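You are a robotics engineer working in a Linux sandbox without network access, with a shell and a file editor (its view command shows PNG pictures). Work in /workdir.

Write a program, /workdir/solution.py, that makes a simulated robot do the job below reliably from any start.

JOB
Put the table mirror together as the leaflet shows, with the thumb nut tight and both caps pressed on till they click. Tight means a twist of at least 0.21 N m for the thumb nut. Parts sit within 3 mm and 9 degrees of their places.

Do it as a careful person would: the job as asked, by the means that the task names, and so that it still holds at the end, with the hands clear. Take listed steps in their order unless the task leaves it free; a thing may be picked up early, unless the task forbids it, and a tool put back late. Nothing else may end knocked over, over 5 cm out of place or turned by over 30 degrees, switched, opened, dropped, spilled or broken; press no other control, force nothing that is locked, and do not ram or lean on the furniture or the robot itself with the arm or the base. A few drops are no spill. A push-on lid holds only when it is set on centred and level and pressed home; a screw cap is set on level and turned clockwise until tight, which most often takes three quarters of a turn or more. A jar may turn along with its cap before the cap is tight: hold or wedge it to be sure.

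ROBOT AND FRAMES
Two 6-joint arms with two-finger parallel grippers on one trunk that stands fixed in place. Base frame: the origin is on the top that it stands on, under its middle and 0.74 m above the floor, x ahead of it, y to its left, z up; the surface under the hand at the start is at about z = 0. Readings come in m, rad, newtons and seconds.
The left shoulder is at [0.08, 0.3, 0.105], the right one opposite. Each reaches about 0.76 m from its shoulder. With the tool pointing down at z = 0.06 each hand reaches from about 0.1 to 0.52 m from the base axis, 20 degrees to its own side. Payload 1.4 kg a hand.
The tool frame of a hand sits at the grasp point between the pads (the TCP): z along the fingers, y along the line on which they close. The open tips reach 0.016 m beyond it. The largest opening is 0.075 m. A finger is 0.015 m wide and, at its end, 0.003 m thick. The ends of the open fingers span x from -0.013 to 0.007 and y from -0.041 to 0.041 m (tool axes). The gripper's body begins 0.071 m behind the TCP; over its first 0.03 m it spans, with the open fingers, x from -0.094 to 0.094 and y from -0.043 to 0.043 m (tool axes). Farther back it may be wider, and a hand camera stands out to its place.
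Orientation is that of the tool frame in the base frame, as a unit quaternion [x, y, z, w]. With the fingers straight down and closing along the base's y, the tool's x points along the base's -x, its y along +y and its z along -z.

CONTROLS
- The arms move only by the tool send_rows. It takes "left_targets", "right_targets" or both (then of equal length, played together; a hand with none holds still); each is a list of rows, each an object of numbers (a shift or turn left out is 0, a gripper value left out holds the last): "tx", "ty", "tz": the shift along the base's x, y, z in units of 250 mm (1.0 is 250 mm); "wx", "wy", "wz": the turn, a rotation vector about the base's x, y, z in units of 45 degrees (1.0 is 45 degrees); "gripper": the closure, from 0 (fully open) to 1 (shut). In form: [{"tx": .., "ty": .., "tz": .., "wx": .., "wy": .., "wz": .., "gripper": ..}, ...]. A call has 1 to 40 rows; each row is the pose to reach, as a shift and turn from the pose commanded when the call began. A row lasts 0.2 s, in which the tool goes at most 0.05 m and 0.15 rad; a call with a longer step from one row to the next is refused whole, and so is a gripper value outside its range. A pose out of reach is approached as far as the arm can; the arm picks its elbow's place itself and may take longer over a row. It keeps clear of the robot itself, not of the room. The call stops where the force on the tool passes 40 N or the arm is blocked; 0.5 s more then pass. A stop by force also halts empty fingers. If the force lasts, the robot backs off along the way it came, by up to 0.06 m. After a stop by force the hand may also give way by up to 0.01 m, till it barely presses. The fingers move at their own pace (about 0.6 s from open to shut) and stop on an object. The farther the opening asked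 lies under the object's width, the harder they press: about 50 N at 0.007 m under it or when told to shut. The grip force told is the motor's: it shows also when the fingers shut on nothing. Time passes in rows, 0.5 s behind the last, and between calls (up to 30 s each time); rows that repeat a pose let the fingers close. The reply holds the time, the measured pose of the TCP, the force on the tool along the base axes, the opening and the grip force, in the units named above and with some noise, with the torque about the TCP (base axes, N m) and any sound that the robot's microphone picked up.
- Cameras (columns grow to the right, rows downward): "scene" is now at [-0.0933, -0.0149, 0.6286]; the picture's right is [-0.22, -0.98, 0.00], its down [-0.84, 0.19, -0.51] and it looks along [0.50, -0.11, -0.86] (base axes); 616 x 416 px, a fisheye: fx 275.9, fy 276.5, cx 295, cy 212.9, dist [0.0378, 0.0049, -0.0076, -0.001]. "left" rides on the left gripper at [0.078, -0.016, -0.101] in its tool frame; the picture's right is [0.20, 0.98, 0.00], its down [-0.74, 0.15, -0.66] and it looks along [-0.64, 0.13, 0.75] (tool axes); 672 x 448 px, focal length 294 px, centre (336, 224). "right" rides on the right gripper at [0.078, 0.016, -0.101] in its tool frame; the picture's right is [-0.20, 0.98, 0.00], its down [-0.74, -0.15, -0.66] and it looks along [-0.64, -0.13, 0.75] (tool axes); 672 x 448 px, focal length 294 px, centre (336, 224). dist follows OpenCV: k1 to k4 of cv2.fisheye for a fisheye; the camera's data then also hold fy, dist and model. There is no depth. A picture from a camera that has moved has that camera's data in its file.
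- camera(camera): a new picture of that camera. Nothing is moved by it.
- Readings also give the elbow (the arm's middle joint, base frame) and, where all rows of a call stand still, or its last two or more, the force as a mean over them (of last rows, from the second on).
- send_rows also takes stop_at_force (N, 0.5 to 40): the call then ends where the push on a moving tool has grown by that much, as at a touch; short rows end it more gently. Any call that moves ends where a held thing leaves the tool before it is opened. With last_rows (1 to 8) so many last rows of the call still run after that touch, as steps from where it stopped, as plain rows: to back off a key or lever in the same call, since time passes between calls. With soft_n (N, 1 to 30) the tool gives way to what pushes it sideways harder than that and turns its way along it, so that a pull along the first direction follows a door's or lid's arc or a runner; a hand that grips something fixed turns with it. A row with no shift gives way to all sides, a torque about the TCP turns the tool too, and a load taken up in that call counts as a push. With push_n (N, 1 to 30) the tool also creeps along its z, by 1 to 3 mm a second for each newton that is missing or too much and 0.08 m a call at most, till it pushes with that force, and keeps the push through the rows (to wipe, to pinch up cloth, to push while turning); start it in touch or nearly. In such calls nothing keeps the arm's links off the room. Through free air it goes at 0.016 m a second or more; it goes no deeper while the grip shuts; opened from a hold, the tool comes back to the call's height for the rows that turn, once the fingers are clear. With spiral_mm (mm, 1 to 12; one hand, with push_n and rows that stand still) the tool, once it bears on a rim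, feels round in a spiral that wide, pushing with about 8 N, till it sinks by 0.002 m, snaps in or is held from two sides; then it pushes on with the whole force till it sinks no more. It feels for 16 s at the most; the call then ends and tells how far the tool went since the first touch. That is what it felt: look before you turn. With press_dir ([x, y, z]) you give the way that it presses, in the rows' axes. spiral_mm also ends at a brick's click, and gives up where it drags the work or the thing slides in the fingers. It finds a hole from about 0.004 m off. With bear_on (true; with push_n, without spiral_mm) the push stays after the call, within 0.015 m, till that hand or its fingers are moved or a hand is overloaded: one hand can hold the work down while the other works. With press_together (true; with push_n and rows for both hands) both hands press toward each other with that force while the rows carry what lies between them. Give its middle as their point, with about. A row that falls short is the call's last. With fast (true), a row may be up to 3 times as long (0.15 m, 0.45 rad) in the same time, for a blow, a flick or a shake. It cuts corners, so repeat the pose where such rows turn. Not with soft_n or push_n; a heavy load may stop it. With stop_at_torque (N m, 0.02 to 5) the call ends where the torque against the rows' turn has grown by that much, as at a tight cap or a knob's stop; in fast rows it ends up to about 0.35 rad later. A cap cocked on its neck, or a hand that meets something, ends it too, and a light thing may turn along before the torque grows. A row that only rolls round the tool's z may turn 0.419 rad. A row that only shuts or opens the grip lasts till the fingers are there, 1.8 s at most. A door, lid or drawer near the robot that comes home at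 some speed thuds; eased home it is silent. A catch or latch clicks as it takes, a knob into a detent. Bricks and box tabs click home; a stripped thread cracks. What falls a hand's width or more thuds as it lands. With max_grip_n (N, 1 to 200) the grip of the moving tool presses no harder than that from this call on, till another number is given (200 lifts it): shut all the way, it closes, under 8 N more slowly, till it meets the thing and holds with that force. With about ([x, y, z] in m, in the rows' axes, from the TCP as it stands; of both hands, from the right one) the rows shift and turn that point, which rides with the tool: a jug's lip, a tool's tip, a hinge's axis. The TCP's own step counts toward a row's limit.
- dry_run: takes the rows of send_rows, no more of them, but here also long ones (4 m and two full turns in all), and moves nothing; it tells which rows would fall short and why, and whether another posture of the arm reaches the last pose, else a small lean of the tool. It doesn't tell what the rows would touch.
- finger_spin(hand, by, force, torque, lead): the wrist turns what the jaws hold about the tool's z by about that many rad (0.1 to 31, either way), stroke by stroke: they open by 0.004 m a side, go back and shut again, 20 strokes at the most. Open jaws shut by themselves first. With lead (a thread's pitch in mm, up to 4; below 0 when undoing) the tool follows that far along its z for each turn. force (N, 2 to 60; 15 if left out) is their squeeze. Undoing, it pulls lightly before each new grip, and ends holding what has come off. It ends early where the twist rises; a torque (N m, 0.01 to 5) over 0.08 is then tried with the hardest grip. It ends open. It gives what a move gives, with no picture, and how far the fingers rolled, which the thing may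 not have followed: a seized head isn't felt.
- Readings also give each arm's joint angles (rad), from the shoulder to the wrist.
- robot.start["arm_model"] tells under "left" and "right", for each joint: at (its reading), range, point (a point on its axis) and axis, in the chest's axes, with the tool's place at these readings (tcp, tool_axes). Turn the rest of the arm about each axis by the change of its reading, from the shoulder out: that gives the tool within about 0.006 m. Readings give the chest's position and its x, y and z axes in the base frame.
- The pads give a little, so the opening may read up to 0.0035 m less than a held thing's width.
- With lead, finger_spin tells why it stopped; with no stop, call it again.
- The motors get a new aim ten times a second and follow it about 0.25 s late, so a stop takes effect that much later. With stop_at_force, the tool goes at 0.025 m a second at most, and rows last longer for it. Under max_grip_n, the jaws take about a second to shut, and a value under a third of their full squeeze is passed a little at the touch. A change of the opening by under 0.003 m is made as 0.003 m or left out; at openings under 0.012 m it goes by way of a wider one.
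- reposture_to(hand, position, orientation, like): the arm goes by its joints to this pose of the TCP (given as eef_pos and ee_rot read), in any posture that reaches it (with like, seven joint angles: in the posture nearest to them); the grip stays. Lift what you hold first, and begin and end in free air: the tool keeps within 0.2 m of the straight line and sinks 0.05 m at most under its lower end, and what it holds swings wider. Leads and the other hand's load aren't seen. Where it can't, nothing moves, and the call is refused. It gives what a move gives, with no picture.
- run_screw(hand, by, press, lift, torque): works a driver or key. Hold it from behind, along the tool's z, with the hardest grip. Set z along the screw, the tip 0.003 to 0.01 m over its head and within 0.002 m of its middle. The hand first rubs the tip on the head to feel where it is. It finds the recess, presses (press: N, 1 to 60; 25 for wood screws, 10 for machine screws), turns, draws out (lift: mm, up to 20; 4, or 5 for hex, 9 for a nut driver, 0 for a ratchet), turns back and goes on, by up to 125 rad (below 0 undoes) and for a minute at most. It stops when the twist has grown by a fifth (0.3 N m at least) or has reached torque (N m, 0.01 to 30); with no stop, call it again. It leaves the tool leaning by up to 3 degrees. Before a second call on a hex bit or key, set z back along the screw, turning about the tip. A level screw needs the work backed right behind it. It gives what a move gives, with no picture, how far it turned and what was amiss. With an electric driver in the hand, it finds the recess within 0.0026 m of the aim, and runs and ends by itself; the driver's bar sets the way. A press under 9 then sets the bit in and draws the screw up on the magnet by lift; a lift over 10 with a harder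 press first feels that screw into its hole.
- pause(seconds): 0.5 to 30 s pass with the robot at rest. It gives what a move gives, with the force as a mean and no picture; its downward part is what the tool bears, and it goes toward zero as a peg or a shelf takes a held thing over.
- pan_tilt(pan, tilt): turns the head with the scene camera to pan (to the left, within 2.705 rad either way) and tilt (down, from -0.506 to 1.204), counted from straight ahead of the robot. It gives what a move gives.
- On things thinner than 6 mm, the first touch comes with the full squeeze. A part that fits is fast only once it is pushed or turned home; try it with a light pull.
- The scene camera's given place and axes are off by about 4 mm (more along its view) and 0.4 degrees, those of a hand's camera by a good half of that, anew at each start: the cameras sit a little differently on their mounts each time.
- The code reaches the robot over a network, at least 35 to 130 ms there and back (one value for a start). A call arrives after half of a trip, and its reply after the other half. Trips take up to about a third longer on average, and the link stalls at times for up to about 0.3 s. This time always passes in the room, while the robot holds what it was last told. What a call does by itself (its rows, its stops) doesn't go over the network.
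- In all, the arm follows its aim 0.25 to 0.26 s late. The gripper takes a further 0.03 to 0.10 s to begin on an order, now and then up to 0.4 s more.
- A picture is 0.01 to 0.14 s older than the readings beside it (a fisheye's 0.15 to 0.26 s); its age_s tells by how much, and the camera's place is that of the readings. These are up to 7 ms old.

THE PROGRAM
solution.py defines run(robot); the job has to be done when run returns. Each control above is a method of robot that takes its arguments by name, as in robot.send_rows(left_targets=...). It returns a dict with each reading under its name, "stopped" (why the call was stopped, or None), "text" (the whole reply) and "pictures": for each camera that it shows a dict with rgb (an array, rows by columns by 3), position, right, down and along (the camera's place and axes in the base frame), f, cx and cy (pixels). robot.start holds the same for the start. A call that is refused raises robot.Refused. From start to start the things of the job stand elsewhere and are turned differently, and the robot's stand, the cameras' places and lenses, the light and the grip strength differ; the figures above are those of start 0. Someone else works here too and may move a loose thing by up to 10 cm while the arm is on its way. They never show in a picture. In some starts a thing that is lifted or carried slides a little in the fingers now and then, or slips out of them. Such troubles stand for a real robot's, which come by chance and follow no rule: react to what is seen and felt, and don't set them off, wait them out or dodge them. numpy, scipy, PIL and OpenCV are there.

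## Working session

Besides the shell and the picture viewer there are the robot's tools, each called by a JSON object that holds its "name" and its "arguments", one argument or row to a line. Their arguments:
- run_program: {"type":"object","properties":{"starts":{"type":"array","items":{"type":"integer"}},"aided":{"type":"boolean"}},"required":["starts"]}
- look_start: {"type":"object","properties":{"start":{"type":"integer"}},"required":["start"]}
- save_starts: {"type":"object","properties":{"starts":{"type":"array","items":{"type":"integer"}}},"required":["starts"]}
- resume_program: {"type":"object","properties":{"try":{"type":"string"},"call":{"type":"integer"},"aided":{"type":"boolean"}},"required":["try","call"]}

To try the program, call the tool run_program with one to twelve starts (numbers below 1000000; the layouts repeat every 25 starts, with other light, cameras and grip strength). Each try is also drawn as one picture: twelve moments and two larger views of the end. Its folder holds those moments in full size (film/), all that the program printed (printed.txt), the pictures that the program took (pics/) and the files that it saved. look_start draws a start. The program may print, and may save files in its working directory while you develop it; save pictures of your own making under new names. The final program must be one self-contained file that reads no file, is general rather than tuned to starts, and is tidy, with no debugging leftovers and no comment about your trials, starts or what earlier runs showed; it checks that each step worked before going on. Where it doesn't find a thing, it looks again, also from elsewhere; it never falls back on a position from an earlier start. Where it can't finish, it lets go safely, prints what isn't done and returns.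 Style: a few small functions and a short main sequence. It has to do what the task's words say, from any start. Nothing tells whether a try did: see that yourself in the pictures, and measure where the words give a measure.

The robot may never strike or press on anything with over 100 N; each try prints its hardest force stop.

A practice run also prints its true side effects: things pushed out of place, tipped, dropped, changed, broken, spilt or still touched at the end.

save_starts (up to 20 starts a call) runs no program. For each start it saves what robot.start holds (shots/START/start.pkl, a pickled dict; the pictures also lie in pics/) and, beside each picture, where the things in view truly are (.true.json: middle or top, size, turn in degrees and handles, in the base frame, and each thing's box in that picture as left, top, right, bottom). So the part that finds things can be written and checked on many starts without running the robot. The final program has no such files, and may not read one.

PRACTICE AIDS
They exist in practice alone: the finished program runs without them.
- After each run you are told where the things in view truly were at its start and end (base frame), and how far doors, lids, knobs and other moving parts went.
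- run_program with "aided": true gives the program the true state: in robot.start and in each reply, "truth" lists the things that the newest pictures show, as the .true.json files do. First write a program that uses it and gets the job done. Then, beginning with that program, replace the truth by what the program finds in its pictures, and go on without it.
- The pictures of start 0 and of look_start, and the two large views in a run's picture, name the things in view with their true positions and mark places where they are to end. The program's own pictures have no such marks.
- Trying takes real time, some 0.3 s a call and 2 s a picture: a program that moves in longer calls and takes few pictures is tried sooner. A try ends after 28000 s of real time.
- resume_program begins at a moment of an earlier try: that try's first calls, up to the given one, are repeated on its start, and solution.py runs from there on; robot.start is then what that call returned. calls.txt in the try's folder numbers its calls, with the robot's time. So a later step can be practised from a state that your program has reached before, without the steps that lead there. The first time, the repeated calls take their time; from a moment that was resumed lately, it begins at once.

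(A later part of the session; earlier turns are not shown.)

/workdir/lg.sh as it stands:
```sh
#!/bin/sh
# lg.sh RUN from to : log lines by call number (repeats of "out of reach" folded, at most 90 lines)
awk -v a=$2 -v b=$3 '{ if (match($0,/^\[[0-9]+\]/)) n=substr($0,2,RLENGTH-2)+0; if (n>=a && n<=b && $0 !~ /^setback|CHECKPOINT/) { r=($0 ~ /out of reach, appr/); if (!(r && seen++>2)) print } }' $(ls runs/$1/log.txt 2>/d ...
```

```bash
cd /workdir && cp -r src src_v8 && ls && wc -l src/* && cat build.py
```

```text
X.py
ba0.pkl
ba0.py
build.py
cal0.pkl
cal0.py
cal1.py
core.py
core_v3.py
dev.py
dump.py
e1.py
ed.py
exp.py
exp1.py
exp2.py
exp3.py
exp4.py
exp5.py
exp6.py
kin.py
layouts.json
layouts.py
lg.sh
lib0.py
masks.pkl
mock.py
mock_drop.py
mock_move.py
mock_prep.py
mockst
movs.py
old
ov.py
ovs.py
pics
res.py
rp.py
runs
sheet.py
shots
solution.py
src
src_v1
src_v2
src_v3
src_v4
src_v5
src_v6
src_v7
src_v8
st246.pkl
start0
t_c.py
t_cal.py
t_caps.py
t_det.py
t_dry.py
t_dry2.py
t_dry3.py
t_edges.py
t_f.py
t_far.py
t_far2.py
t_fit.py
t_guess.py
t_h.py
t_held.py
t_kp.py
t_noise.py
t_nut.py
t_nuts.py
t_o.py
t_off.py
t_p.py
t_palm.py
t_park.py
t_prof.py
t_q.py
t_r.py
t_route.py
t_s.py
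t_seq.py
t_site.py
t_tight.py
t_tour.py
t_v.py
t_w.py
t_x.py
t_x2.py
t_x3.py
t_y.py
t_yaw.py
t_yaw2.py
t_z.py
vis0.py
x1.py
x_dry.py
x_search.py
    89 src/a_frames.py
   230 src/b_shapes.py
    80 src/c_arm.py
    90 src/d_belief.py
   236 src/e_vision.py
    78 src/f_hand.py
   325 src/g_world.py
   300 src/h_plan.py
   251 src/i_search.py
   389 src/j_skills.py
    79 src/k_main.py
  2147 total
import sys,glob
src=''.join(open(f).read() for f in sorted(glob.glob('/workdir/src/[a-z]_*.py')))
open('/workdir/core.py','w').write(src.rstrip()+'\n')
if len(sys.argv)>1:
    extra='' if sys.argv[1]=='final' else '\n\n'+''.join(open('/workdir/'+f).read()+'\n' for f in sys.argv[1:])
    open('/workdir/solution.py','w').write(src.rstrip()+'\n'+extra)
```

```bash
cd /workdir && cat src/j_skills.py src/k_main.py
```

```text
# ---------------------------------------------------------------- handling

EXITS = np.array([(0, 0, -1), (0.6, 0, -0.8), (1, 0, -0.2), (-0.6, 0, -0.8)])
SUNK = {"crossbar": 4, "nut": 9, "cap": 6.3}  # a part is in once it is less than so many mm over its seat; else 5
AIMS = {"cap": (-0.4, -1.8, 1.1, -3), "mirror": (0, 2, -2, 0)}  # mm along the crossbar, which the camera judges worst
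COARSE, FAIR = spread([2.5, 2.5, 2], [2, 2, 3]), spread([1.6, 1.2, 1.2], [1.5, 1.5, 2.5])


def ranked(costs):
    """Where the finite costs are, the lowest first."""
    return np.argsort(costs, None)[:np.isfinite(costs).sum()]


def choices(world, name, costs):
    """Arms and styles of grasp by rising effort; after setbacks, in a somewhat shuffled order."""
    for k in ranked(costs + world.rng.uniform(0, 0.3 * max(world.setbacks - 1, 0), costs.shape))[:30]:
        yield world.arms[SIDES[k // costs.shape[1]]], k % costs.shape[1]
    raise Trouble(f"the {name} is out of reach")


def clear_way(room, arm, start, end, name):
    """Whether the hand, open for a part, can go straight from one pose to another."""
    return room.free(arm, arm.solve(line(start, end, 0.008)), 0, gape(name), other=PARK).all()


def doorways(world, arm, tool, name):
    """Poses from which the open hand can go straight to a grasp, and to which it can withdraw."""
    room, exits = Room(world, world.poses()), np.r_[EXITS, [tool[2, :3]]]
    doors = tool @ frame(np.vstack([exits * depth for depth in (0.04, 0.055, 0.07, 0.085, 0.1, 0.03)]))
    for margin in (12 * MM, 6 * MM, 2 * MM):
        for door in doors[room.free(arm, arm.solve(doors), margin, [0, gape(name), OPEN], other=PARK)]:
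            if clear_way(room, arm, tool, door, name):
                yield door


def way_in(world, arm, name, holds):
    """The easiest of these tool poses in a part's frame to which there is a free way, and its doorway; or None."""
    pose = world.belief.pose(name)
    costs = effort(arm, name, pose, holds, lift_for(world, name), Room(world, world.poses(name)))
    return next(((holds[k], door) for k in ranked(costs) for door in doorways(world, arm, pose @ holds[k], name)), None)


def withdraw(world, arm, name):
    """Opens the fingers and draws the hand back from a part."""
    world.grip(arm, gape(name))
    tool = world.belief.pose(arm.side)
    world.glide(arm, next(doorways(world, arm, tool, name), tool @ frame(-Z * 0.03)))


def seize(world, arm, name):
    """Shuts the fingers, and makes sure that they have the part."""
    world.grip(arm, 0)
    if not -4 < arm.opening / MM - WIDTH[world.handle(name)] < 5:
        world.unsure.add(name)
        withdraw(world, arm, name)
        raise Trouble(f"the fingers have missed the {name}")


def raised(arm, tool, lift):
    """The pose so far above another, with as much to spare as the arm's reach allows."""
    poses = frame(np.outer(lift + np.array([0, 5, 10, 15]) * MM, Z)) @ tool
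    return poses[(arm.room_to_move(arm.solve(poses[1:])) > 0.05).sum()]


def correct(world, arm, goal, strain):
    """Moves the tool a little. Gives how far such moves have added up in vain, and stops before that is a hard push."""
    before = norm(world.offset(arm.side, goal)[:3])
    world.glide(arm, goal)
    strain = (strain + arm.solve(goal) - arm.angles()) * (norm(world.offset(arm.side, goal)[:3]) > 0.75 * before)
    if norm(arm.jacobian(arm.q)[:3] @ strain) > 15 * MM:
        arm.pressed = strain
        arm.snags.append(arm.angles())
        raise Trouble(f"the {arm.side} hand is blocked")
    return strain


def steer(world, arm, mover, goal, tolerance, *needed):
    """Looks and corrects till the tool or its load is at the goal, a function that gives the pose."""
    strain = np.zeros(6)
    for looks in range(6):
        if arm.held:
            world.unsettle(arm.held, 1)
        world.look(arm, *needed)
        seen = world.belief.pose(mover)
        for attempt in range(6):
            if (abs(world.offset(mover, goal())) < tolerance * (1 + 0.2 * attempt)).all():
                if not attempt or norm(world.offset(mover, seen)[:2]) < looks * tolerance[0]:
                    return
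                break
            strain = correct(world, arm, goal() @ world.belief.relate(mover, arm.side)[0], strain)
    raise Trouble(f"the {arm.side} hand does not get to its place")


def reach_for(world, arm, name, holds):
    """Brings the open fingers round a part, in the easiest of these tool poses in its frame."""
    belief = world.belief
    for attempt in range(3):
        way = way_in(world, arm, name, holds)
        if way is None:
            raise Trouble(f"no free way to the {name}")
        hold, door = way
        if attempt and clear_way(Room(world, world.poses()), arm, belief.pose(arm.side), belief.pose(name) @ hold, name):
            break
        world.approach(arm, arm.solve(door), gape(name))
        world.look(arm, name)
    world.glide(arm, frame(Z * MM) @ belief.pose(name) @ hold)
    steer(world, arm, arm.side, lambda: belief.pose(name) @ hold, FAIR, name)
    return hold


def squaring(name, hold):
    """How a part swings between the closing pads till its flats lie on them."""
    flats = GRASPS[kind(name)][0, :, :3, 1] @ hold[:3, :3]
    turn = np.cross(flats[flats[:, 1].argmax()], Y) * (kind(name) in ("column", "nut", "cap"))
    return PADS @ frame(turn=turn) @ inv(PADS)


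def pick(world, name, costs):
    """Takes a part and lifts it clear."""
    belief, styles = world.belief, styles_of(world, name)
    arm, style = next((arm, k) for arm, k in choices(world, name, costs) if way_in(world, arm, name, styles[k]))
    hold, lift = reach_for(world, arm, name, styles[style]), lift_for(world, name)
    world.handled.add(name)
    seize(world, arm, name)
    arm.held, swing = name, squaring(name, hold)
    belief.attach(name, arm.side)
    belief.value[name], hold = swing @ belief.value[name], hold @ inv(swing)
    belief.loosen(name, spread([0.7, 2, 0.7], [3, 1, 3]), hold)
    belief.insist(name, arm.side, hold, spread([9, 0.2, 9], [0.5, 9, 0.5]))
    world.glide(arm, raised(arm, belief.pose(arm.side), lift), pace=0.008)
    world.unsettle(name, 2)
    world.look(arm, name)
    return arm


def carry_effort(world, arm, poses, lift, room=None):
    """Effort of bringing the held part to these poses as it is held, for each turn that it allows."""
    return effort(arm, arm.held, poses[..., None, :, :], turns(arm.held) @ inv(world.belief.value[arm.held]), lift, room)


def bring(world, arm, pose, lift):
    """Carries the held part to above a pose."""
    costs = carry_effort(world, arm, pose, lift, Room(world, world.poses(arm.held)))
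    costs = np.minimum(costs, carry_effort(world, arm, pose, lift) + 2 * BLIND)
    if np.isinf(costs.min()):
        raise Trouble(f"the place for the {arm.held} is out of reach")
    tool = pose @ turns(arm.held)[costs.argmin()] @ inv(world.belief.value[arm.held])
    world.approach(arm, arm.solve(raised(arm, tool, lift)))


def lower(world, arm, goal, way, lag):
    """Lowers the held part bit by bit till it lags so far behind, then eases off."""
    belief, height = world.belief, way + 2 * MM
    tool = goal @ inv(belief.value[arm.held])
    while height > -2.5 * MM and belief.pose(arm.held)[2, 3] - goal[2, 3] < height + lag:
        height = max(height - (4 if height > way - 5 * MM else 10) * MM, -3 * MM)
        world.glide(arm, frame(Z * height) @ tool, pace=0.004, press=True)
    world.glide(arm, belief.pose(arm.side))


def release(world, arm, parent, pose):
    """Lets go of the held part, which should come to rest at this pose, withdraws and looks at it."""
    name, arm.held = arm.held, None
    world.last_seen[name] = pose[:3, 3]
    if parent:
        world.mount(name, parent, inv(world.belief.pose(parent)) @ pose)
    else:
        world.put(name, pose)
    withdraw(world, arm, name)
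    world.look(arm, name)


def set_down(world, arm, spot, rest):
    """Lets go of the held part at one pose on the table, from which it should settle into the other."""
    name = arm.held

    def goal():
        return turned_like(spot, world.belief.pose(name), name)

    bring(world, arm, spot, HOVER)
    steer(world, arm, name, lambda: frame(Z * 8 * MM) @ goal(), COARSE, name)
    lower(world, arm, goal(), 6 * MM, 3 * MM)
    release(world, arm, None, rest)


def insert(world, arm, parent, place, way):
    """Puts the held part into its place, a function that gives the pose, from so far above."""
    name, bases, sunk = arm.held, world.belief.lineage(parent), SUNK.get(kind(arm.held), 5)
    fine = spread([0.7, 0.7, 1.6], [1, 1, 0.7 * MM / shape_of(name).radius / DEG])

    def goal():
        return turned_like(place() @ frame(X * aim * MM), world.belief.pose(name), name)

    def is_in():
        error = world.offset(name, goal())
        return norm(error[:2]) < 6 * MM and error[2] < sunk * MM and norm(error[3:5]) < 8 * DEG

    bring(world, arm, place(), way + HOVER)
    for aim in AIMS.get(kind(name), (0, 0, 0)):
        world.jostle(0.5)
        steer(world, arm, name, lambda: frame(Z * (way + 3 * MM)) @ goal(), fine, bases[-1], parent, name)
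        lower(world, arm, goal(), way, 5 * MM)
        if not is_in():
            if kind(name) not in AIMS:
                world.command(arm, [{}] * 3, push_n=5, spiral_mm=4, press_dir=[0, 0, -1])
            world.jostle(3)
            world.unsettle(name, 3)
            world.look(arm, bases[-1], parent, name)
        if is_in():
            world.jostle(1)
            return release(world, arm, parent, frame(Z * REST.get(kind(name), 0)) @ place())
        error = world.offset(name, goal())
        world.rise(arm, max(way + HOVER + shape_of(name).radius * norm(error[3:5]) - error[2], 3 * MM))
    raise Trouble(f"the {name} does not go into its place")


def halfway(world, arm, seats=None):
    """Where to let go of the held part and how it then rests, to be taken on to where these efforts apply."""
    name, room, options = arm.held, Room(world, world.poses(arm.held)), [(np.inf,)]
    ways, spare = RESTS[kind(name)]

    def total(places, loose, rest, room=None):
        onward = efforts(world, name, places @ rest, HOVER, room)
        onward = 0 if seats is None else np.minimum(least(onward + seats), least(onward) + 3 * RELAY)
        return carry_effort(world, arm, places @ loose, HOVER, room).min(-1) + onward

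    for (tip, yaw), tilt in itertools.product(ways, sorted({0, spare, -spare}, key=abs)):
        loose, rest = resting(name, tip + tilt, yaw), resting(name, tip, yaw)
        places = spots(world, name, room, np.arange(0, 360 if tip or tilt else 360 / shape_of(name).symmetry, 30), rest)
        places = world.rng.permutation(places[np.isfinite(carry_effort(world, arm, places @ loose, HOVER)).any(-1)])[:600]
        if len(places) and min(option[0] for option in options) > 3 * RELAY:
            places = places[np.argsort(total(places, loose, rest))[:80]]
            costs = total(places, loose, rest, room) + tip / 90 + abs(tilt) / 15
            options.append((costs.min(), places[costs.argmin()] @ loose, places[costs.argmin()] @ rest))
    cost, *poses = min(options, key=lambda option: option[0])
    if np.isinf(cost):
        raise Trouble(f"no free spot for the {name}")
    return poses


def fetch(world, step):
    """Gets a part into a grasp that suits its seat, setting it down on the way where need be."""
    lift, lean = SEATS[step][3] * MM + HOVER, {"nut": 25, "mirror": 60, "post": 55}.get(kind(step), 48) * DEG
    for _ in range(5):
        room = Room(world, world.poses(step))
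        seats = seat_efforts(world, step, seat(world, step), room)
        if np.isinf(seats).all():
            raise Trouble(f"the seat of the {step} is out of reach")
        onward = np.minimum(seats, least(seats) + (np.inf if step == "mirror" else 1.5 * RELAY))
        arm = world.holder() or pick(world, step, pick_efforts(world, step, world.poses(), thorough=True) + onward)
        if step == "mirror" or (-world.belief.value[step][2, 2] > np.cos(lean)
                                and carry_effort(world, arm, seat(world, step), lift, room).min() < least(seats) + 2 * RELAY):
            return arm
        set_down(world, arm, *halfway(world, arm, seats))
    raise Trouble(f"no grasp of the {step} suits its seat")


# ---------------------------------------------------------------- fastening

TWIST = 0.34  # N m beyond the arm's own friction: safely tight, and well short of stripping the thread
PITCH = 1 * MM / (2 * np.pi)
FINGERTIPS = np.concatenate(grasps("cap", 18, (0, 30, 60), (0, 15, 25, 35, 45), back=6.5)) @ frame(-X * 5 * MM)


def over_nut(world, yaws):
    """Tool poses that hold the nut, with the tips clear of the crossbar, when it is turned to these angles in the room."""
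    middle = world.belief.pose("foot")[:3, 3] + Z * (world.belief.value["nut"][2, 3] + 2 * MM)
    return frame(middle, np.multiply.outer(yaws, Z)) @ GRASPS["nut"][0, 0]


def plan_stroke(world):
    """The arm, the angles at which its clockwise stroke begins and ends, and where its wrist is unrolled."""
    yaws, room, options = np.arange(0, 720, 15) * DEG, Room(world, world.poses("nut")), []
    for side, arm in world.arms.items():
        tools = over_nut(world, yaws)
        costs, rolls = effort(arm, "nut", tools, frame(), HOVER, room), abs(arm.solve(tools)[:, 5])
        for first, count in itertools.product(range(24), (4, 6, 8, 10, 12)):
            span = slice(first, first + count + 1)
            options.append((costs[span].mean() + rolls[span].min() - 0.1 * count, side,
                            yaws[first + count], yaws[first], yaws[span][rolls[span].argmin()]))
    cost, side, *angles = min(options)
    if np.isinf(cost):
        raise Trouble("no hand can turn the nut")
    return world.arms[side], *angles


def on_flats(world, yaw):
    """The nearest angle at which the pads lie on flats of the nut."""
    return yaw + (unframe(world.belief.pose("nut"))[5] - yaw + 15 * DEG) % (30 * DEG) - 15 * DEG


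def swivel(world, arm, start, end, push=0, pace=0.12, **options):
    """Turns the hand about the nut's axis while pushing down. Gives the reply."""
    path = arm.solve(over_nut(world, np.linspace(start, end, 2 + int(abs(end - start) / pace))[1:]))
    return world.follow(arm, [angles + arm.give(angles, push) for angles in path], press=push > 0, **options)


def swivel_back(world, arm, start, end):
    """Turns the open hand back round the nut, and evens out its height."""
    swivel(world, arm, start, end)
    for _ in range(3):
        if abs(world.offset(arm.side, over_nut(world, end))[2]) > 1.3 * MM:
            swivel(world, arm, end, end)


def let_go_of_nut(world, arm, start):
    """Opens the fingers after a turn that began at this angle. Gives the angle at which it ended."""
    belief, near = world.belief, start - np.pi / 2
    yaw = near - world.offset(arm.side, over_nut(world, near))[5]
    height = max(belief.value["nut"][2, 3] + (yaw - start) * PITCH, seat_on_parent("nut")[2, 3])
    world.mount("nut", "foot", frame(Z * height, Z * (yaw - unframe(belief.pose("foot"))[5])))
    swivel(world, arm, yaw, yaw, opening=gape("nut"))
    belief.loosen("foot", spread([1, 1, 0], [0, 0, 3]))
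    world.unsettle("crossbar", 1)
    return yaw


def run_down(world, arm, start, end, wary):
    """Turns the nut till the twist rises, if wary in pieces, as the foot may turn along. Gives whether it rose."""
    push, pace = (8, 0.07) if wary else (4, 0.12)
    swivel(world, arm, start, start, push)
    stops = np.linspace(start, end, 2 + wary * int((start - end) / (30 * DEG)))
    for piece in zip(stops, stops[1:]):
        reply = swivel(world, arm, *piece, push, pace, stop_at_torque=0.2)
        if reply["stopped"] or reply[arm.side + "_moment"][2] > 0.19:
            return True
    return False


def cinch(world, arm, start, yaw):
    """Turns the nut in small steps while feeling the twist. Gives the last angle and whether it is tight."""
    def step(k, push):
        return swivel(world, arm, yaw - 2 * DEG * (k - 1), yaw - 2 * DEG * k, push)[arm.side + "_moment"][2]

    swivel_back(world, arm, start, yaw + 10 * DEG)
    friction = np.mean([step(k, 0) for k in range(-4, 1)][1:])
    world.grip(arm, 0)
    for k in range(24):
        twist = step(k, min(6 + 0.6 * k, 14)) - friction
        if twist > TWIST or k > 7 and twist < 0.08:
            break
    return let_go_of_nut(world, arm, yaw), twist > TWIST


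def tighten(world):
    """Runs the nut down stroke by stroke, and tightens it."""
    def above_seat():
        return world.offset("nut", seat(world, "nut"))[2]

    arm, first, last, unrolled = plan_stroke(world)
    yaw = on_flats(world, first - 10 * DEG)
    reach_for(world, arm, "nut", inv(world.belief.pose("nut")) @ over_nut(world, np.array([yaw])))
    for stroke in range(int(10 * 2 * np.pi / (first - last))):
        seize(world, arm, "nut")
        stopped = run_down(world, arm, yaw, last, above_seat() < 1.7 * MM)
        yaw, tight = let_go_of_nut(world, arm, yaw), False
        if stopped or stroke % 3 == 0:
            world.look(arm, "foot", "nut")
        if stopped and above_seat() < 3 * MM:
            yaw, tight = cinch(world, arm, yaw, on_flats(world, unrolled + 10 * DEG))
        if tight:
            withdraw(world, arm, "nut")
            return world.look(arm, "foot")
        end, yaw = yaw, on_flats(world, first - 10 * DEG)
        swivel_back(world, arm, end, yaw)
    raise Trouble("the nut does not get tight")


def press_home(world, name):
    """Presses a cap down with the shut fingers till it clicks."""
    belief, room = world.belief, Room(world, world.poses(name))
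    costs = np.array([effort(arm, name, belief.pose(name), FINGERTIPS, 2 * HOVER, room) for arm in world.arms.values()])
    parked = [[norm(arm.angles() - PARK) < 0.1] for arm in world.arms.values()]
    arm, k = next(choices(world, name, costs + 0.3 * np.array(parked)))
    world.approach(arm, arm.solve(frame(Z * 2 * HOVER) @ belief.pose(name) @ FINGERTIPS[k]), 0)
    steer(world, arm, arm.side, lambda: frame(Z * 5 * MM) @ belief.pose(name) @ FINGERTIPS[k], FAIR, "foot", name)
    touch = belief.pose(name) @ FINGERTIPS[k]
    world.glide(arm, frame(-Z * 2 * MM) @ touch, pace=0.003, press=True)
    for force in range(7, 36, 4):
        if not world.clicked:
            world.follow(arm, [arm.solve(touch) + arm.give(arm.solve(touch), force)], press=True)
    world.follow(arm, [arm.solve(touch)])
    world.rise(arm, 2 * HOVER)
    world.jostle(1)
    if not world.clicked:
        world.unsure.add(name)
        raise Trouble(f"the {name} has not clicked")


# ---------------------------------------------------------------- the job

def put_away(world):
    """Puts a held part back in its stand or on the table."""
    arm = world.holder()
    if arm and arm.held in STORED:
        stand, pose = STORED[arm.held]
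        insert(world, arm, stand, lambda: world.belief.pose(stand) @ pose, DEPTH[stand] * MM)
    elif arm:
        set_down(world, arm, *halfway(world, arm))


def place_foot(world):
    """Stands the foot where the work that is left can be reached, or else that up to the nut."""
    put_away(world)
    steps, poses = [step for step in SEATS if step not in world.done], world.poses()
    site = choose_site(world, steps)
    if site is None and "nut" in steps:
        site = choose_site(world, steps[:steps.index("nut") + 1])
    if site is None or np.allclose(site, poses["foot"]):
        return
    if np.allclose(site[:2, 3], poses["foot"][:2, 3]):
        return world.put("foot", site)
    costs = pick_efforts(world, "foot", poses) + pick_efforts(world, "foot", {**poses, "foot": site})
    set_down(world, pick(world, "foot", costs), site, site)


def is_seated(world, step):
    """Whether a part sits on its seat, but for the way that fastening takes it down."""
    above, upright = world.offset(step, seat(world, step))[2], world.belief.pose(step)[2, 2] > np.cos(8 * DEG)
    return (world.belief.parent[step] == SEATS[step][0] and above < REST.get(kind(step), 0) + 3.5 * MM
            and (upright or step == "mirror"))


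def fit_part(world, step):
    """Puts a part on its seat, and fastens it if it is the nut or a cap. One that keeps failing is taken anew."""
    anew = world.setbacks % 3 == 2
    if world.holder() and (anew or world.holder().held != step):
        put_away(world)
    if not is_seated(world, step) or anew and kind(step) == "cap":
        insert(world, fetch(world, step), SEATS[step][0], lambda: seat(world, step), SEATS[step][3] * MM)
    if not is_seated(world, step):
        raise Trouble(f"the {step} does not sit right")
    if step == "nut":
        tighten(world)
    if kind(step) == "cap" and not world.clicked:
        press_home(world, step)


def assemble(world):
    """Does the leaflet's steps in turn, looking round before each and trying again after a setback."""
    for _ in range(40):
        left = [step for step in STEPS if step not in world.done]
        if not left or world.setbacks > 5:
            return
        try:
            search(world)
            step = next(step for step in STEPS if step not in world.done)
            if step == "foot" or step in ("column", "post 1", "mirror") and not world.holder() and not is_seated(world, step):
                place_foot(world)
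            if step != "foot":
                fit_part(world, step)
            world.done.add(step)
            world.setbacks, world.clicked, world.guesses = 0, False, []
            print(f"done: {step}")
        except (Trouble, world.robot.Refused) as trouble:
            world.setbacks += 1
            print(f"setback: {trouble}")


def run(robot):
    world = World(robot)
    for stage in (wake_up, survey, assemble, put_away, World.park):
        try:
            stage(world)
        except (Trouble, robot.Refused) as trouble:
            print(f"setback: {trouble}")
    left = [step for step in STEPS if step not in world.done]
    print("not done: " + ", ".join(left) if left else "the mirror is assembled")
```

```bash
cd /workdir && cat src/g_world.py
```

```text
# ---------------------------------------------------------------- the world

LOOSE = ("foot", "crossbar", "column", "cap 1", "cap 2", "nut")
FIXED = ("leaflet", "rack", "holder")
STORED = {"post 1": ("holder", frame([0.033, 0, 0.008])), "post 2": ("holder", frame([-0.033, 0, 0.008])),
          "mirror": ("rack", frame(Z * 0.08))}
WIDTH = {"foot": 10, "column": 25.5, "crossbar": 23, "nut": 29, "post": 16, "mirror": 12.6, "cap": 22.8}
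IN_STAND, SEATED = spread([0.6, 0.4, 0.3], [1, 0.6, 0.7]), spread([0.5, 0.5, 1.2], [1.5, 1.5, 2.5])
ON_TABLE = spread([3, 3, 0.1], [0.1, 0.1, 3])
PADS = frame(Z * 8 * MM)
PARK = np.array([0, -0.6, 1.8, 1.33, np.pi / 2, 0])
ABSENT = 0.3  # a thing is gone if less than this share of it shows in its colour


class World:
    """The robot with all that it knows of the room."""

    def __init__(self, robot):
        self.robot, self.belief, self.rng = robot, Belief(), np.random.default_rng(0)
        self.arms = {side: Arm(robot.start, side, self.belief) for side in SIDES}
        self.missing, self.unsure, self.handled, self.done = set(LOOSE + FIXED), set(), set(), set()
        self.places = [arm.start_tool[:3, 3] for arm in self.arms.values()] + [(-0.08, 0.44, 0), (-0.08, -0.44, 0)]
        self.tints, self.plays, self.last_seen, self.guesses, self.clicked, self.setbacks = {}, {}, {}, [], False, 0
        self.belief.define("head", frame(), spread(0, 0))
        self.belief.define("scene camera", frame(), spread([4, 4, 6], 0.5), "head")
        for name in FIXED + LOOSE:
            self.put(name, frame())
        for name, (stand, pose) in STORED.items():
            self.mount(name, stand, pose)

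    def poses(self, *without):
        """Where all things are that have been found, but for these and what rides on them."""
        return {name: self.belief.pose(name) for name in (*FIXED, *LOOSE, *STORED)
                if self.missing.union(without).isdisjoint(self.belief.lineage(name))}

    def riders(self, name):
        """Where the things are that sit on one, as seen from it."""
        return {other: self.belief.relate(name, other)[0] for other in SEATS
                if name in self.belief.lineage(other)[1:] and other not in self.missing}

    def offset(self, name, goal):
        return unframe(inv(goal) @ self.belief.pose(name))

    def load(self, arm):
        """Points all over what an arm holds, in the tool's frame."""
        return arm.held and np.vstack([carry(self.belief.relate(arm.side, name)[0], shape_of(name).points[::12])
                                       for name in (arm.held, *self.riders(arm.held))])

    def handle(self, name):
        """What a thing is taken by: the foot by the nut, once that is tight."""
        return "nut" if name == "foot" and "nut" in self.done else kind(name)

    def holder(self):
        return next((arm for arm in self.arms.values() if arm.held), None)

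    def partner(self, arm):
        return self.arms[SIDES[arm.side == "left"]]

    def put(self, name, pose, sigma=ON_TABLE):
        """Enters a thing as resting on the table."""
        self.belief.define(name, pose, spread(0, 0))
        self.belief.loosen(name, sigma, level(pose))

    def mount(self, name, parent, pose):
        """Enters a thing as sitting on another, with some play."""
        self.plays[name] = IN_STAND if parent in FIXED else SEATED, pose
        self.belief.define(name, pose, self.plays[name][0], parent)

    def lose(self, name):
        self.put(name, self.belief.pose(name))
        self.missing.add(name)
        self.unsure.discard(name)
        if not any(name in self.belief.lineage(step)[1:] for step in self.done):
            self.done.discard(name)

    def unsettle(self, name, size):
        """Allows for a thing to have slid by about so many millimetres, in the ways that it can."""
        belief, parent, upright = self.belief, self.belief.parent[name], level(self.belief.pose(name))
        if parent in self.arms:
            slide = min(1.5 * size, shape_of(name).height / MM / 3)
            belief.loosen(name, spread([0, 0, slide], [0, 0, 0.7 * size * (name == "foot")]), upright)
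            belief.loosen(name, size * spread([0.07, 0.03, 0.07], [0.1, 0.5, 0.1]), inv(belief.value[name]) @ PADS)
        elif parent:
            belief.fade(name, 1 / (1 + size ** 2), *self.plays[name])
            belief.loosen(name, size * spread([0.1, 0.1, 0.4], 0.4) * (size > 5 and name not in self.done))
        else:
            belief.loosen(name, size * spread([1, 1, 0], [0, 0, 1.5]), upright)

    def jostle(self, size):
        """Allows for the foot to have been pushed, and for the posts on it to have shifted in their play."""
        for name in {"foot", "post 1", "post 2"} & self.done:
            self.unsettle(name, size)

    # ------------------------------------------------------------ seeing

    def view(self, camera, picture=None):
        """Makes a picture ready for measuring, with all that may hide a thing in it."""
        picture = picture or self.robot.camera(camera=camera)["pictures"][camera]
        belief, view = self.belief, View(camera + " camera", picture)
        told = camera_pose(picture)
        if camera == "scene" and norm(unframe(inv(told) @ belief.value["head"])) > 2e-3:
            belief.define("head", told, spread(1, 0.15))
        self.arrange(view)
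        if camera not in self.tints:
            table = np.mgrid[0.1:0.55:0.01, -0.35:0.35:0.01, 0:1].reshape(3, -1).T
            table = carry(inv(view.pose), table)
            self.tints[camera] = np.percentile(read(view.warmth, view.project(table[view.visible(table)])), 30)
        view.warmth -= self.tints[camera]
        return view

    def arrange(self, view, posture=None):
        """Tells a view where everything is; with a posture, as its own arm would see it from there."""
        own = self.arms.get(kind(view.camera))
        view.pose = self.belief.pose(view.camera) if posture is None else own.tool_at(posture) @ own.mount
        back = inv(view.pose)
        view.things = {name: back @ pose for name, pose in {**self.poses(), "stand": frame()}.items()}
        view.balls = np.c_[carry(back, MAST[:, :3]), MAST[:, 3]]
        for side, arm in self.arms.items():
            angles = posture if arm is own and posture is not None else arm.angles()
            tool = view.things["palm " + side] = back @ arm.tool_at(angles)
            for k, flip in enumerate((np.eye(4), np.diag([1.0, -1, 1, 1]))):
                view.things[f"finger {side} {k}"] = tool @ flip @ frame(Y * arm.opening / 2)
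            middles, radii = arm.balls(angles)
            view.balls = np.r_[view.balls, np.c_[carry(back, middles), radii][:14 if arm is own else None]]

    def recall(self, view, saved):
        self.belief.value, self.belief.cov = dict(saved[0]), saved[1].copy()
        self.arrange(view)

    def astray(self, camera):
        """About how far off a camera's sight lines may be, in radians."""
        return np.sqrt(np.diag(self.belief.doubt("scene camera", camera)) @ [16, 16, 4, 1, 1, 0.3])

    def regain(self, view, base, names):
        """Roughly lays the things that ride on a frame onto the picture, all as one."""
        believed, doubt = self.belief.relate(view.camera, base)[0], self.belief.doubt(view.camera, base)
        pose, _, information = view.align({name: view.things[name] for name in names}, believed, doubt)
        if information is not None:
            self.belief.settle(view.camera, base, pose, information)
            self.arrange(view)

    def fit(self, view, name):
        """The best fit of a thing near where it is believed to be, or None if it is hardly in sight."""
        believed, doubt = self.belief.relate(view.camera, name)[0], self.belief.doubt(view.camera, name)
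        swing = np.sqrt(doubt[5, 5])
        fits = [view.fit(name, believed, doubt, believed @ spin(k * swing))
                for k in ((0, -1, 1) if swing > 6 * DEG else (0,))]
        return max(filter(None, fits), key=lambda fit: fit.share, default=None)

    def seek(self, view, name, near):
        """Looks for a clearly better fit, as if the arm had flexed and the thing had slid by more and more."""
        before, lineage = self.belief.saved(), set(self.belief.lineage(name))
        for size in (3, 9, 20):
            for side in {kind(view.camera)} & set(SIDES) - lineage:
                self.belief.loosen(side, FLEX)
            for other in lineage & {name, *LOOSE, *STORED}:
                self.unsettle(other, size if other == name else min(size, 5))
            if size > 3 and self.riders(name) and self.belief.parent[name] is None:
                self.regain(view, name, [name, *self.riders(name)])
            fit = self.fit(view, name) or near
            gain = 0.08 + 10 * shape_of(name).height * norm((fit.pose - near.pose)[:3, 2])  # more for a new lean
            if (fit.share > max(near.share + gain, 0.62 + 3 / fit.count) and fit.count > 0.6 * near.count
                    and (size == 3 or view.presence(name, fit.pose) > 0.45)):
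                return fit
            self.recall(view, before)
        return near

    def measure(self, view, name, needed=False):
        """Fits one thing. Gives whether it was found, or None where too little of it should show."""
        fit = self.fit(view, name)
        if fit and fit.share < 0.78 and fit.count > (25 if needed else 70 if self.belief.parent[name] is None else np.inf):
            fit = self.seek(view, name, fit)
        view.fits[name] = fit
        if fit and fit.share > 0.62 + 3 / fit.count:
            self.belief.settle(view.camera, name, fit.pose, fit.information)
            self.arrange(view)
            return True
        return False if fit and fit.count > 25 else None

    def measure_all(self, view, needed=()):
        """Measures the things that are near enough, the most telling first. The fitted mirror swings too freely."""
        distance = {name: norm(view.things[name][:3, 3]) for name in self.poses("leaflet", *self.done & {"mirror"})}
        standing = [name for name in distance if self.belief.parent[name] not in self.arms]
        names = [name for name in distance if distance[name] < max(0.4, 1.6 * view.pose[2, 3])]
        names.sort(key=lambda name: -len(shape_of(name).paint) / distance[name] ** 2)
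        before, astray = self.belief.saved(), standing and self.astray(view.camera) > 0.025
        if astray:
            self.regain(view, "scene camera", standing)
        seen = {name: self.measure(view, name, name in needed) for name in names}
        if astray and not any(map(seen.get, standing)):
            self.recall(view, before)
            return {name: self.measure(view, name, True) for name in names if name in needed}
        return {name: self.measure(view, name) if astray and found is False else found for name, found in seen.items()}

    def look(self, arm, *needed):
        """Measures with a hand's camera, and makes sure that the needed things are still there."""
        view = self.view(arm.side)
        seen = self.measure_all(view, needed)
        for name in needed:
            loose = seen.get(name) is False and name not in FIXED and self.belief.parent[name] is None
            amiss = loose and (view.fits[name].share < 0.45 or view.presence(name) < 0.85)
            if not seen.get(name) and name != arm.held and (amiss or view.presence(name) < ABSENT):
                self.unsure |= set(self.belief.lineage(name)) & {name, "foot"}
                raise Trouble(f"the {name} is not where it should be")

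    # ------------------------------------------------------------ moving

    def take(self, reply):
        """Takes in the readings of a reply."""
        self.clicked |= bool(re.search(r"heard:.*(snap|click)", reply["text"]))
        for side, arm in self.arms.items():
            tool = arm.forward(np.array(reply[side + "_joint angles"])[arm.used])
            tool[:3, 3] = reply[side + "_eef_pos"]
            arm.moved(arm.inverse(tool))
            arm.opening = reply[side + "_grip_width"]
        return reply

    def command(self, arm, rows, **options):
        """Sends rows to one arm, and makes sure that it still has what it held."""
        reply = self.take(self.robot.send_rows(**{arm.side + "_targets": rows}, **options))
        if reply["stopped"] or "push_n" in options:
            arm.heading, arm.pressed = np.zeros(6), np.zeros(6)
        if arm.held and arm.opening < 0.4 * WIDTH[kind(arm.held)] * MM:
            name, arm.held = arm.held, None
            self.last_seen[name] = self.belief.pose(name)[:3, 3]
            self.lose(name)
            raise Trouble(f"the {name} has slipped out of the fingers")
        if reply["stopped"] and not options or "would meet" in reply["text"]:
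            arm.snags.append(arm.angles())
            raise Trouble(f"the {arm.side} arm was stopped")
        return reply

    def grip(self, arm, opening):
        self.command(arm, [{"gripper": closure(opening)}] * 3)

    def send(self, arm, aims, opening, options):
        """Sends rows through these poses, the first of which is the one now commanded."""
        poses = [aims[0]]
        for aim in aims[1:]:
            poses += list(line(poses[-1], aim, 0.045))
        poses += poses[-1:] * 2
        for first in range(0, len(poses) - 1, 40):
            origin, rows = poses[first], []
            for pose in poses[first + 1:first + 41]:
                row = np.r_[(pose - origin)[:3, 3] / 0.25, unframe(pose @ inv(origin))[3:] / (45 * DEG)]
                rows.append(dict(zip(("tx", "ty", "tz", "wx", "wy", "wz"), row.tolist())))
            if opening is not None:
                rows[0]["gripper"] = closure(opening)
            reply = self.command(arm, rows, **options)
            if reply["stopped"]:
                break
        return reply

    def follow(self, arm, path, opening=None, press=False, **options):
        """Leads an arm through true joint angles, aiming ahead of each joint by its friction."""
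        anchor = arm.angles() + arm.pressed
        path, headings = np.r_[[anchor], path], [arm.heading]
        for angles in path[1:]:
            turned = (abs(angles - anchor) > 5e-4) | ((angles - anchor) * headings[-1] > 0)
            headings.append(np.where(turned, np.sign(angles - anchor), headings[-1]))
            anchor = np.where(turned, angles, anchor)
        slack = self.belief.value[arm.side + " slack"]
        aims = path - arm.bend(path) + slack * (arm.slack - headings) + arm.friction(path) * headings
        low, high = (arm.limits + [0.004, -0.004]).T
        reply = self.send(arm, arm.forward(np.clip(aims, np.minimum(low, arm.q), high)), opening, options)
        arm.slack = np.where(abs(np.diff(path, axis=0)).sum(0) > 0.02, headings[-1], arm.slack)
        if not reply["stopped"]:
            if not (press or arm.pressed.any()) and abs(path - path[0]).max() < 0.2:
                overshoot = (arm.angles() - path[-1]) * headings[-1] * (headings[-1] * arm.heading < 0)
                arm.drag *= 1 - np.clip(0.2 * overshoot / arm.friction(path[-1]), -0.2, 0.2)
            arm.heading, arm.pressed = headings[-1], (path[-1] - arm.angles()) * press
        return reply

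    def glide(self, arm, goal, pace=0.015, **options):
        """Moves the tool straight to a true pose."""
        path = arm.solve(line(arm.tool_at(arm.angles() + arm.pressed), goal, pace))
        if arm.room_to_move(path).min() < 0.01:
            raise Trouble(f"the {arm.side} arm is at the end of its reach")
        return self.follow(arm, path, **options)

    def rise(self, arm, height):
        """Lifts the tool straight up, or draws it back along itself where it can go no higher."""
        tool = self.belief.pose(arm.side)
        goals = frame(Z * height) @ tool, tool @ frame(-Z * height)
        self.glide(arm, goals[int(arm.room_to_move(arm.solve(goals[0])) < 0.02)])

    def back_off(self, arm):
        """Goes a little way back toward where the arm last stood free, or up if it stands there."""
        way = arm.refuge - arm.angles()
        if norm(way * REACH) < 0.01:
            return self.rise(arm, 0.02)
        self.follow(arm, [arm.angles() + way * min(1, 0.03 / norm(way * REACH))])

    def travel(self, arm, goal, opening=None):
        """Takes an arm round all obstacles to these joint angles."""
        room, widths = Room(self, self.poses(arm.held)), list({arm.opening, opening or arm.opening})
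        for margin in (14, 9, 5, 5, 5):
            stops = room.route(arm, goal, widths, self.load(arm), margin * MM)
            if stops:
                break
            if margin == 5:
                self.back_off(arm)
        else:
            raise Trouble(f"no free way for the {arm.side} arm")
        path = []
        for a, b in zip(stops, stops[1:]):
            path += list(np.linspace(a, b, int(norm((b - a) * REACH) / 0.03) + 2)[1:]) + [b]
        if arm.held:
            self.unsettle(arm.held, 3)
        self.follow(arm, path, opening)
        arm.refuge = goal

    def approach(self, arm, goal, opening=None):
        """The same, with the other arm out of the way."""
        self.park(self.partner(arm))
        self.travel(arm, goal, opening)

    def park(self, *arms):
        for arm in arms or self.arms.values():
            if norm(arm.angles() - PARK) > 0.1:
                if not arm.held and arm.opening < 0.032:
                    self.grip(arm, arm.opening + 0.02)
                self.travel(arm, PARK, None if arm.held else OPEN)
```

```bash
cd /workdir && cat runs/040_start342/printed.txt | head -60; ./lg.sh 040_start342 484 520 220 70
```

```text
[147] TROUBLE the left hand is blocked 
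[495] TROUBLE the left arm was stopped 
[499] TROUBLE no free way for the left arm 
[503] TROUBLE no free way for the left arm 
[507] TROUBLE no free way for the left arm 
the mirror is assembled
[583] end 1809s cpu 251 
[484] steered cap 2 [0.0 0.7 -0.1 0.1 -0.2 0.3] 4 calls
[488] lowered cap 2 [-0.9 -0.0 -0.2 -0.1 0.1 -0.1]
[491] look r pos1 96/62 foo 85/209 cro 83/141 hol 94/107 cap2 98/140 | 
[491] released cap 2 None [-1.3 0.1 -0.0 0.0 0.0 0.5]
[491] choice left 2 3.0
[494] send_rows  left : row 13 (row 13: the arm can't take that pose from this posture; short by 0.003 m and 0.017 rad)
[495] send_rows  left : row 10 (row 10: the arm would meet the robot's body; short by 0.021 m and 0.052 rad)
[495] TROUBLE the left arm was stopped @ fit_part>fetch>pick>reach_for>approach>travel>follow>send>command
[496] look s foo 83/63 cro 82/67 rac 74/146 pos1 79/27 pos2 77/41 hol 86/86 col 99/18 cap1 71/49 cap2 91/44 !nut 26/26 p0.0 | 
[496] choice left 2 3.0
[496] NO ROUTE, rising
[497] NO ROUTE, rising
[498] NO ROUTE, rising
[499] TROUBLE no free way for the left arm @ fit_part>fetch>pick>reach_for>approach>travel
[500] look s foo 81/63 cro 80/68 rac 76/147 pos1 82/29 pos2 81/38 hol 89/86 col 99/18 cap1 69/49 cap2 93/44 !nut 26/26 p0.0 | 
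[500] choice left 2 3.0
[500] NO ROUTE, rising
[501] NO ROUTE, rising
[502] NO ROUTE, rising
[503] TROUBLE no free way for the left arm @ fit_part>fetch>pick>reach_for>approach>travel
[504] look s foo 82/63 cro 80/68 rac 77>1mm>85/146 pos1 85/29 pos2 79/37 hol 88/86 col 99/18 cap1 69/49 cap2 91/44 !nut 29/26 p0.0 | 
[504] choice left 1 3.1
[504] NO ROUTE, rising
[505] NO ROUTE, rising
[506] NO ROUTE, rising
[507] TROUBLE no free way for the left arm @ fit_part>fetch>pick>reach_for>approach>travel
[508] look s foo 78/63 cro 80/68 rac 78/152 pos1 79/30 pos2 79/36 hol 89/86 col 99/18 cap1 70/49 cap2 93/44 !nut 32/26 p0.0 | 
[508] choice left 6 3.3
[508] NO ROUTE, rising
[511] look l foo 92/47 cro 90/50 pos1 98/61 col 99/133 nut 72/262 cap2 87/162 | 
[513] look l foo 74/102 cro 87/24 col 68/230 cap2 47>1mm>88/154 | 
[515] look l foo 75/106 col 67/230 cap2 63>2mm>87/135 | 
[516] steered left [0.1 0.2 1.1 0.1 0.1 0.0] 4 calls
[516] at cap 2 pitch 45 roll 0 up -0.7
[519] look l foo 91/138 cro 86/60 pos1 99/15 col 74/271 cap2 67>1mm>89/136 nut 65/145 | 
[519] in hand cap 2 [-0.2 0.0 -1.3 -0.1 4.9 0.3] w21.8
[519] halfway [240.0 221.7 3.0 11.8 -11.8 89.4] [240.0 220.0 0.0 0.0 0.0 90.0]
```

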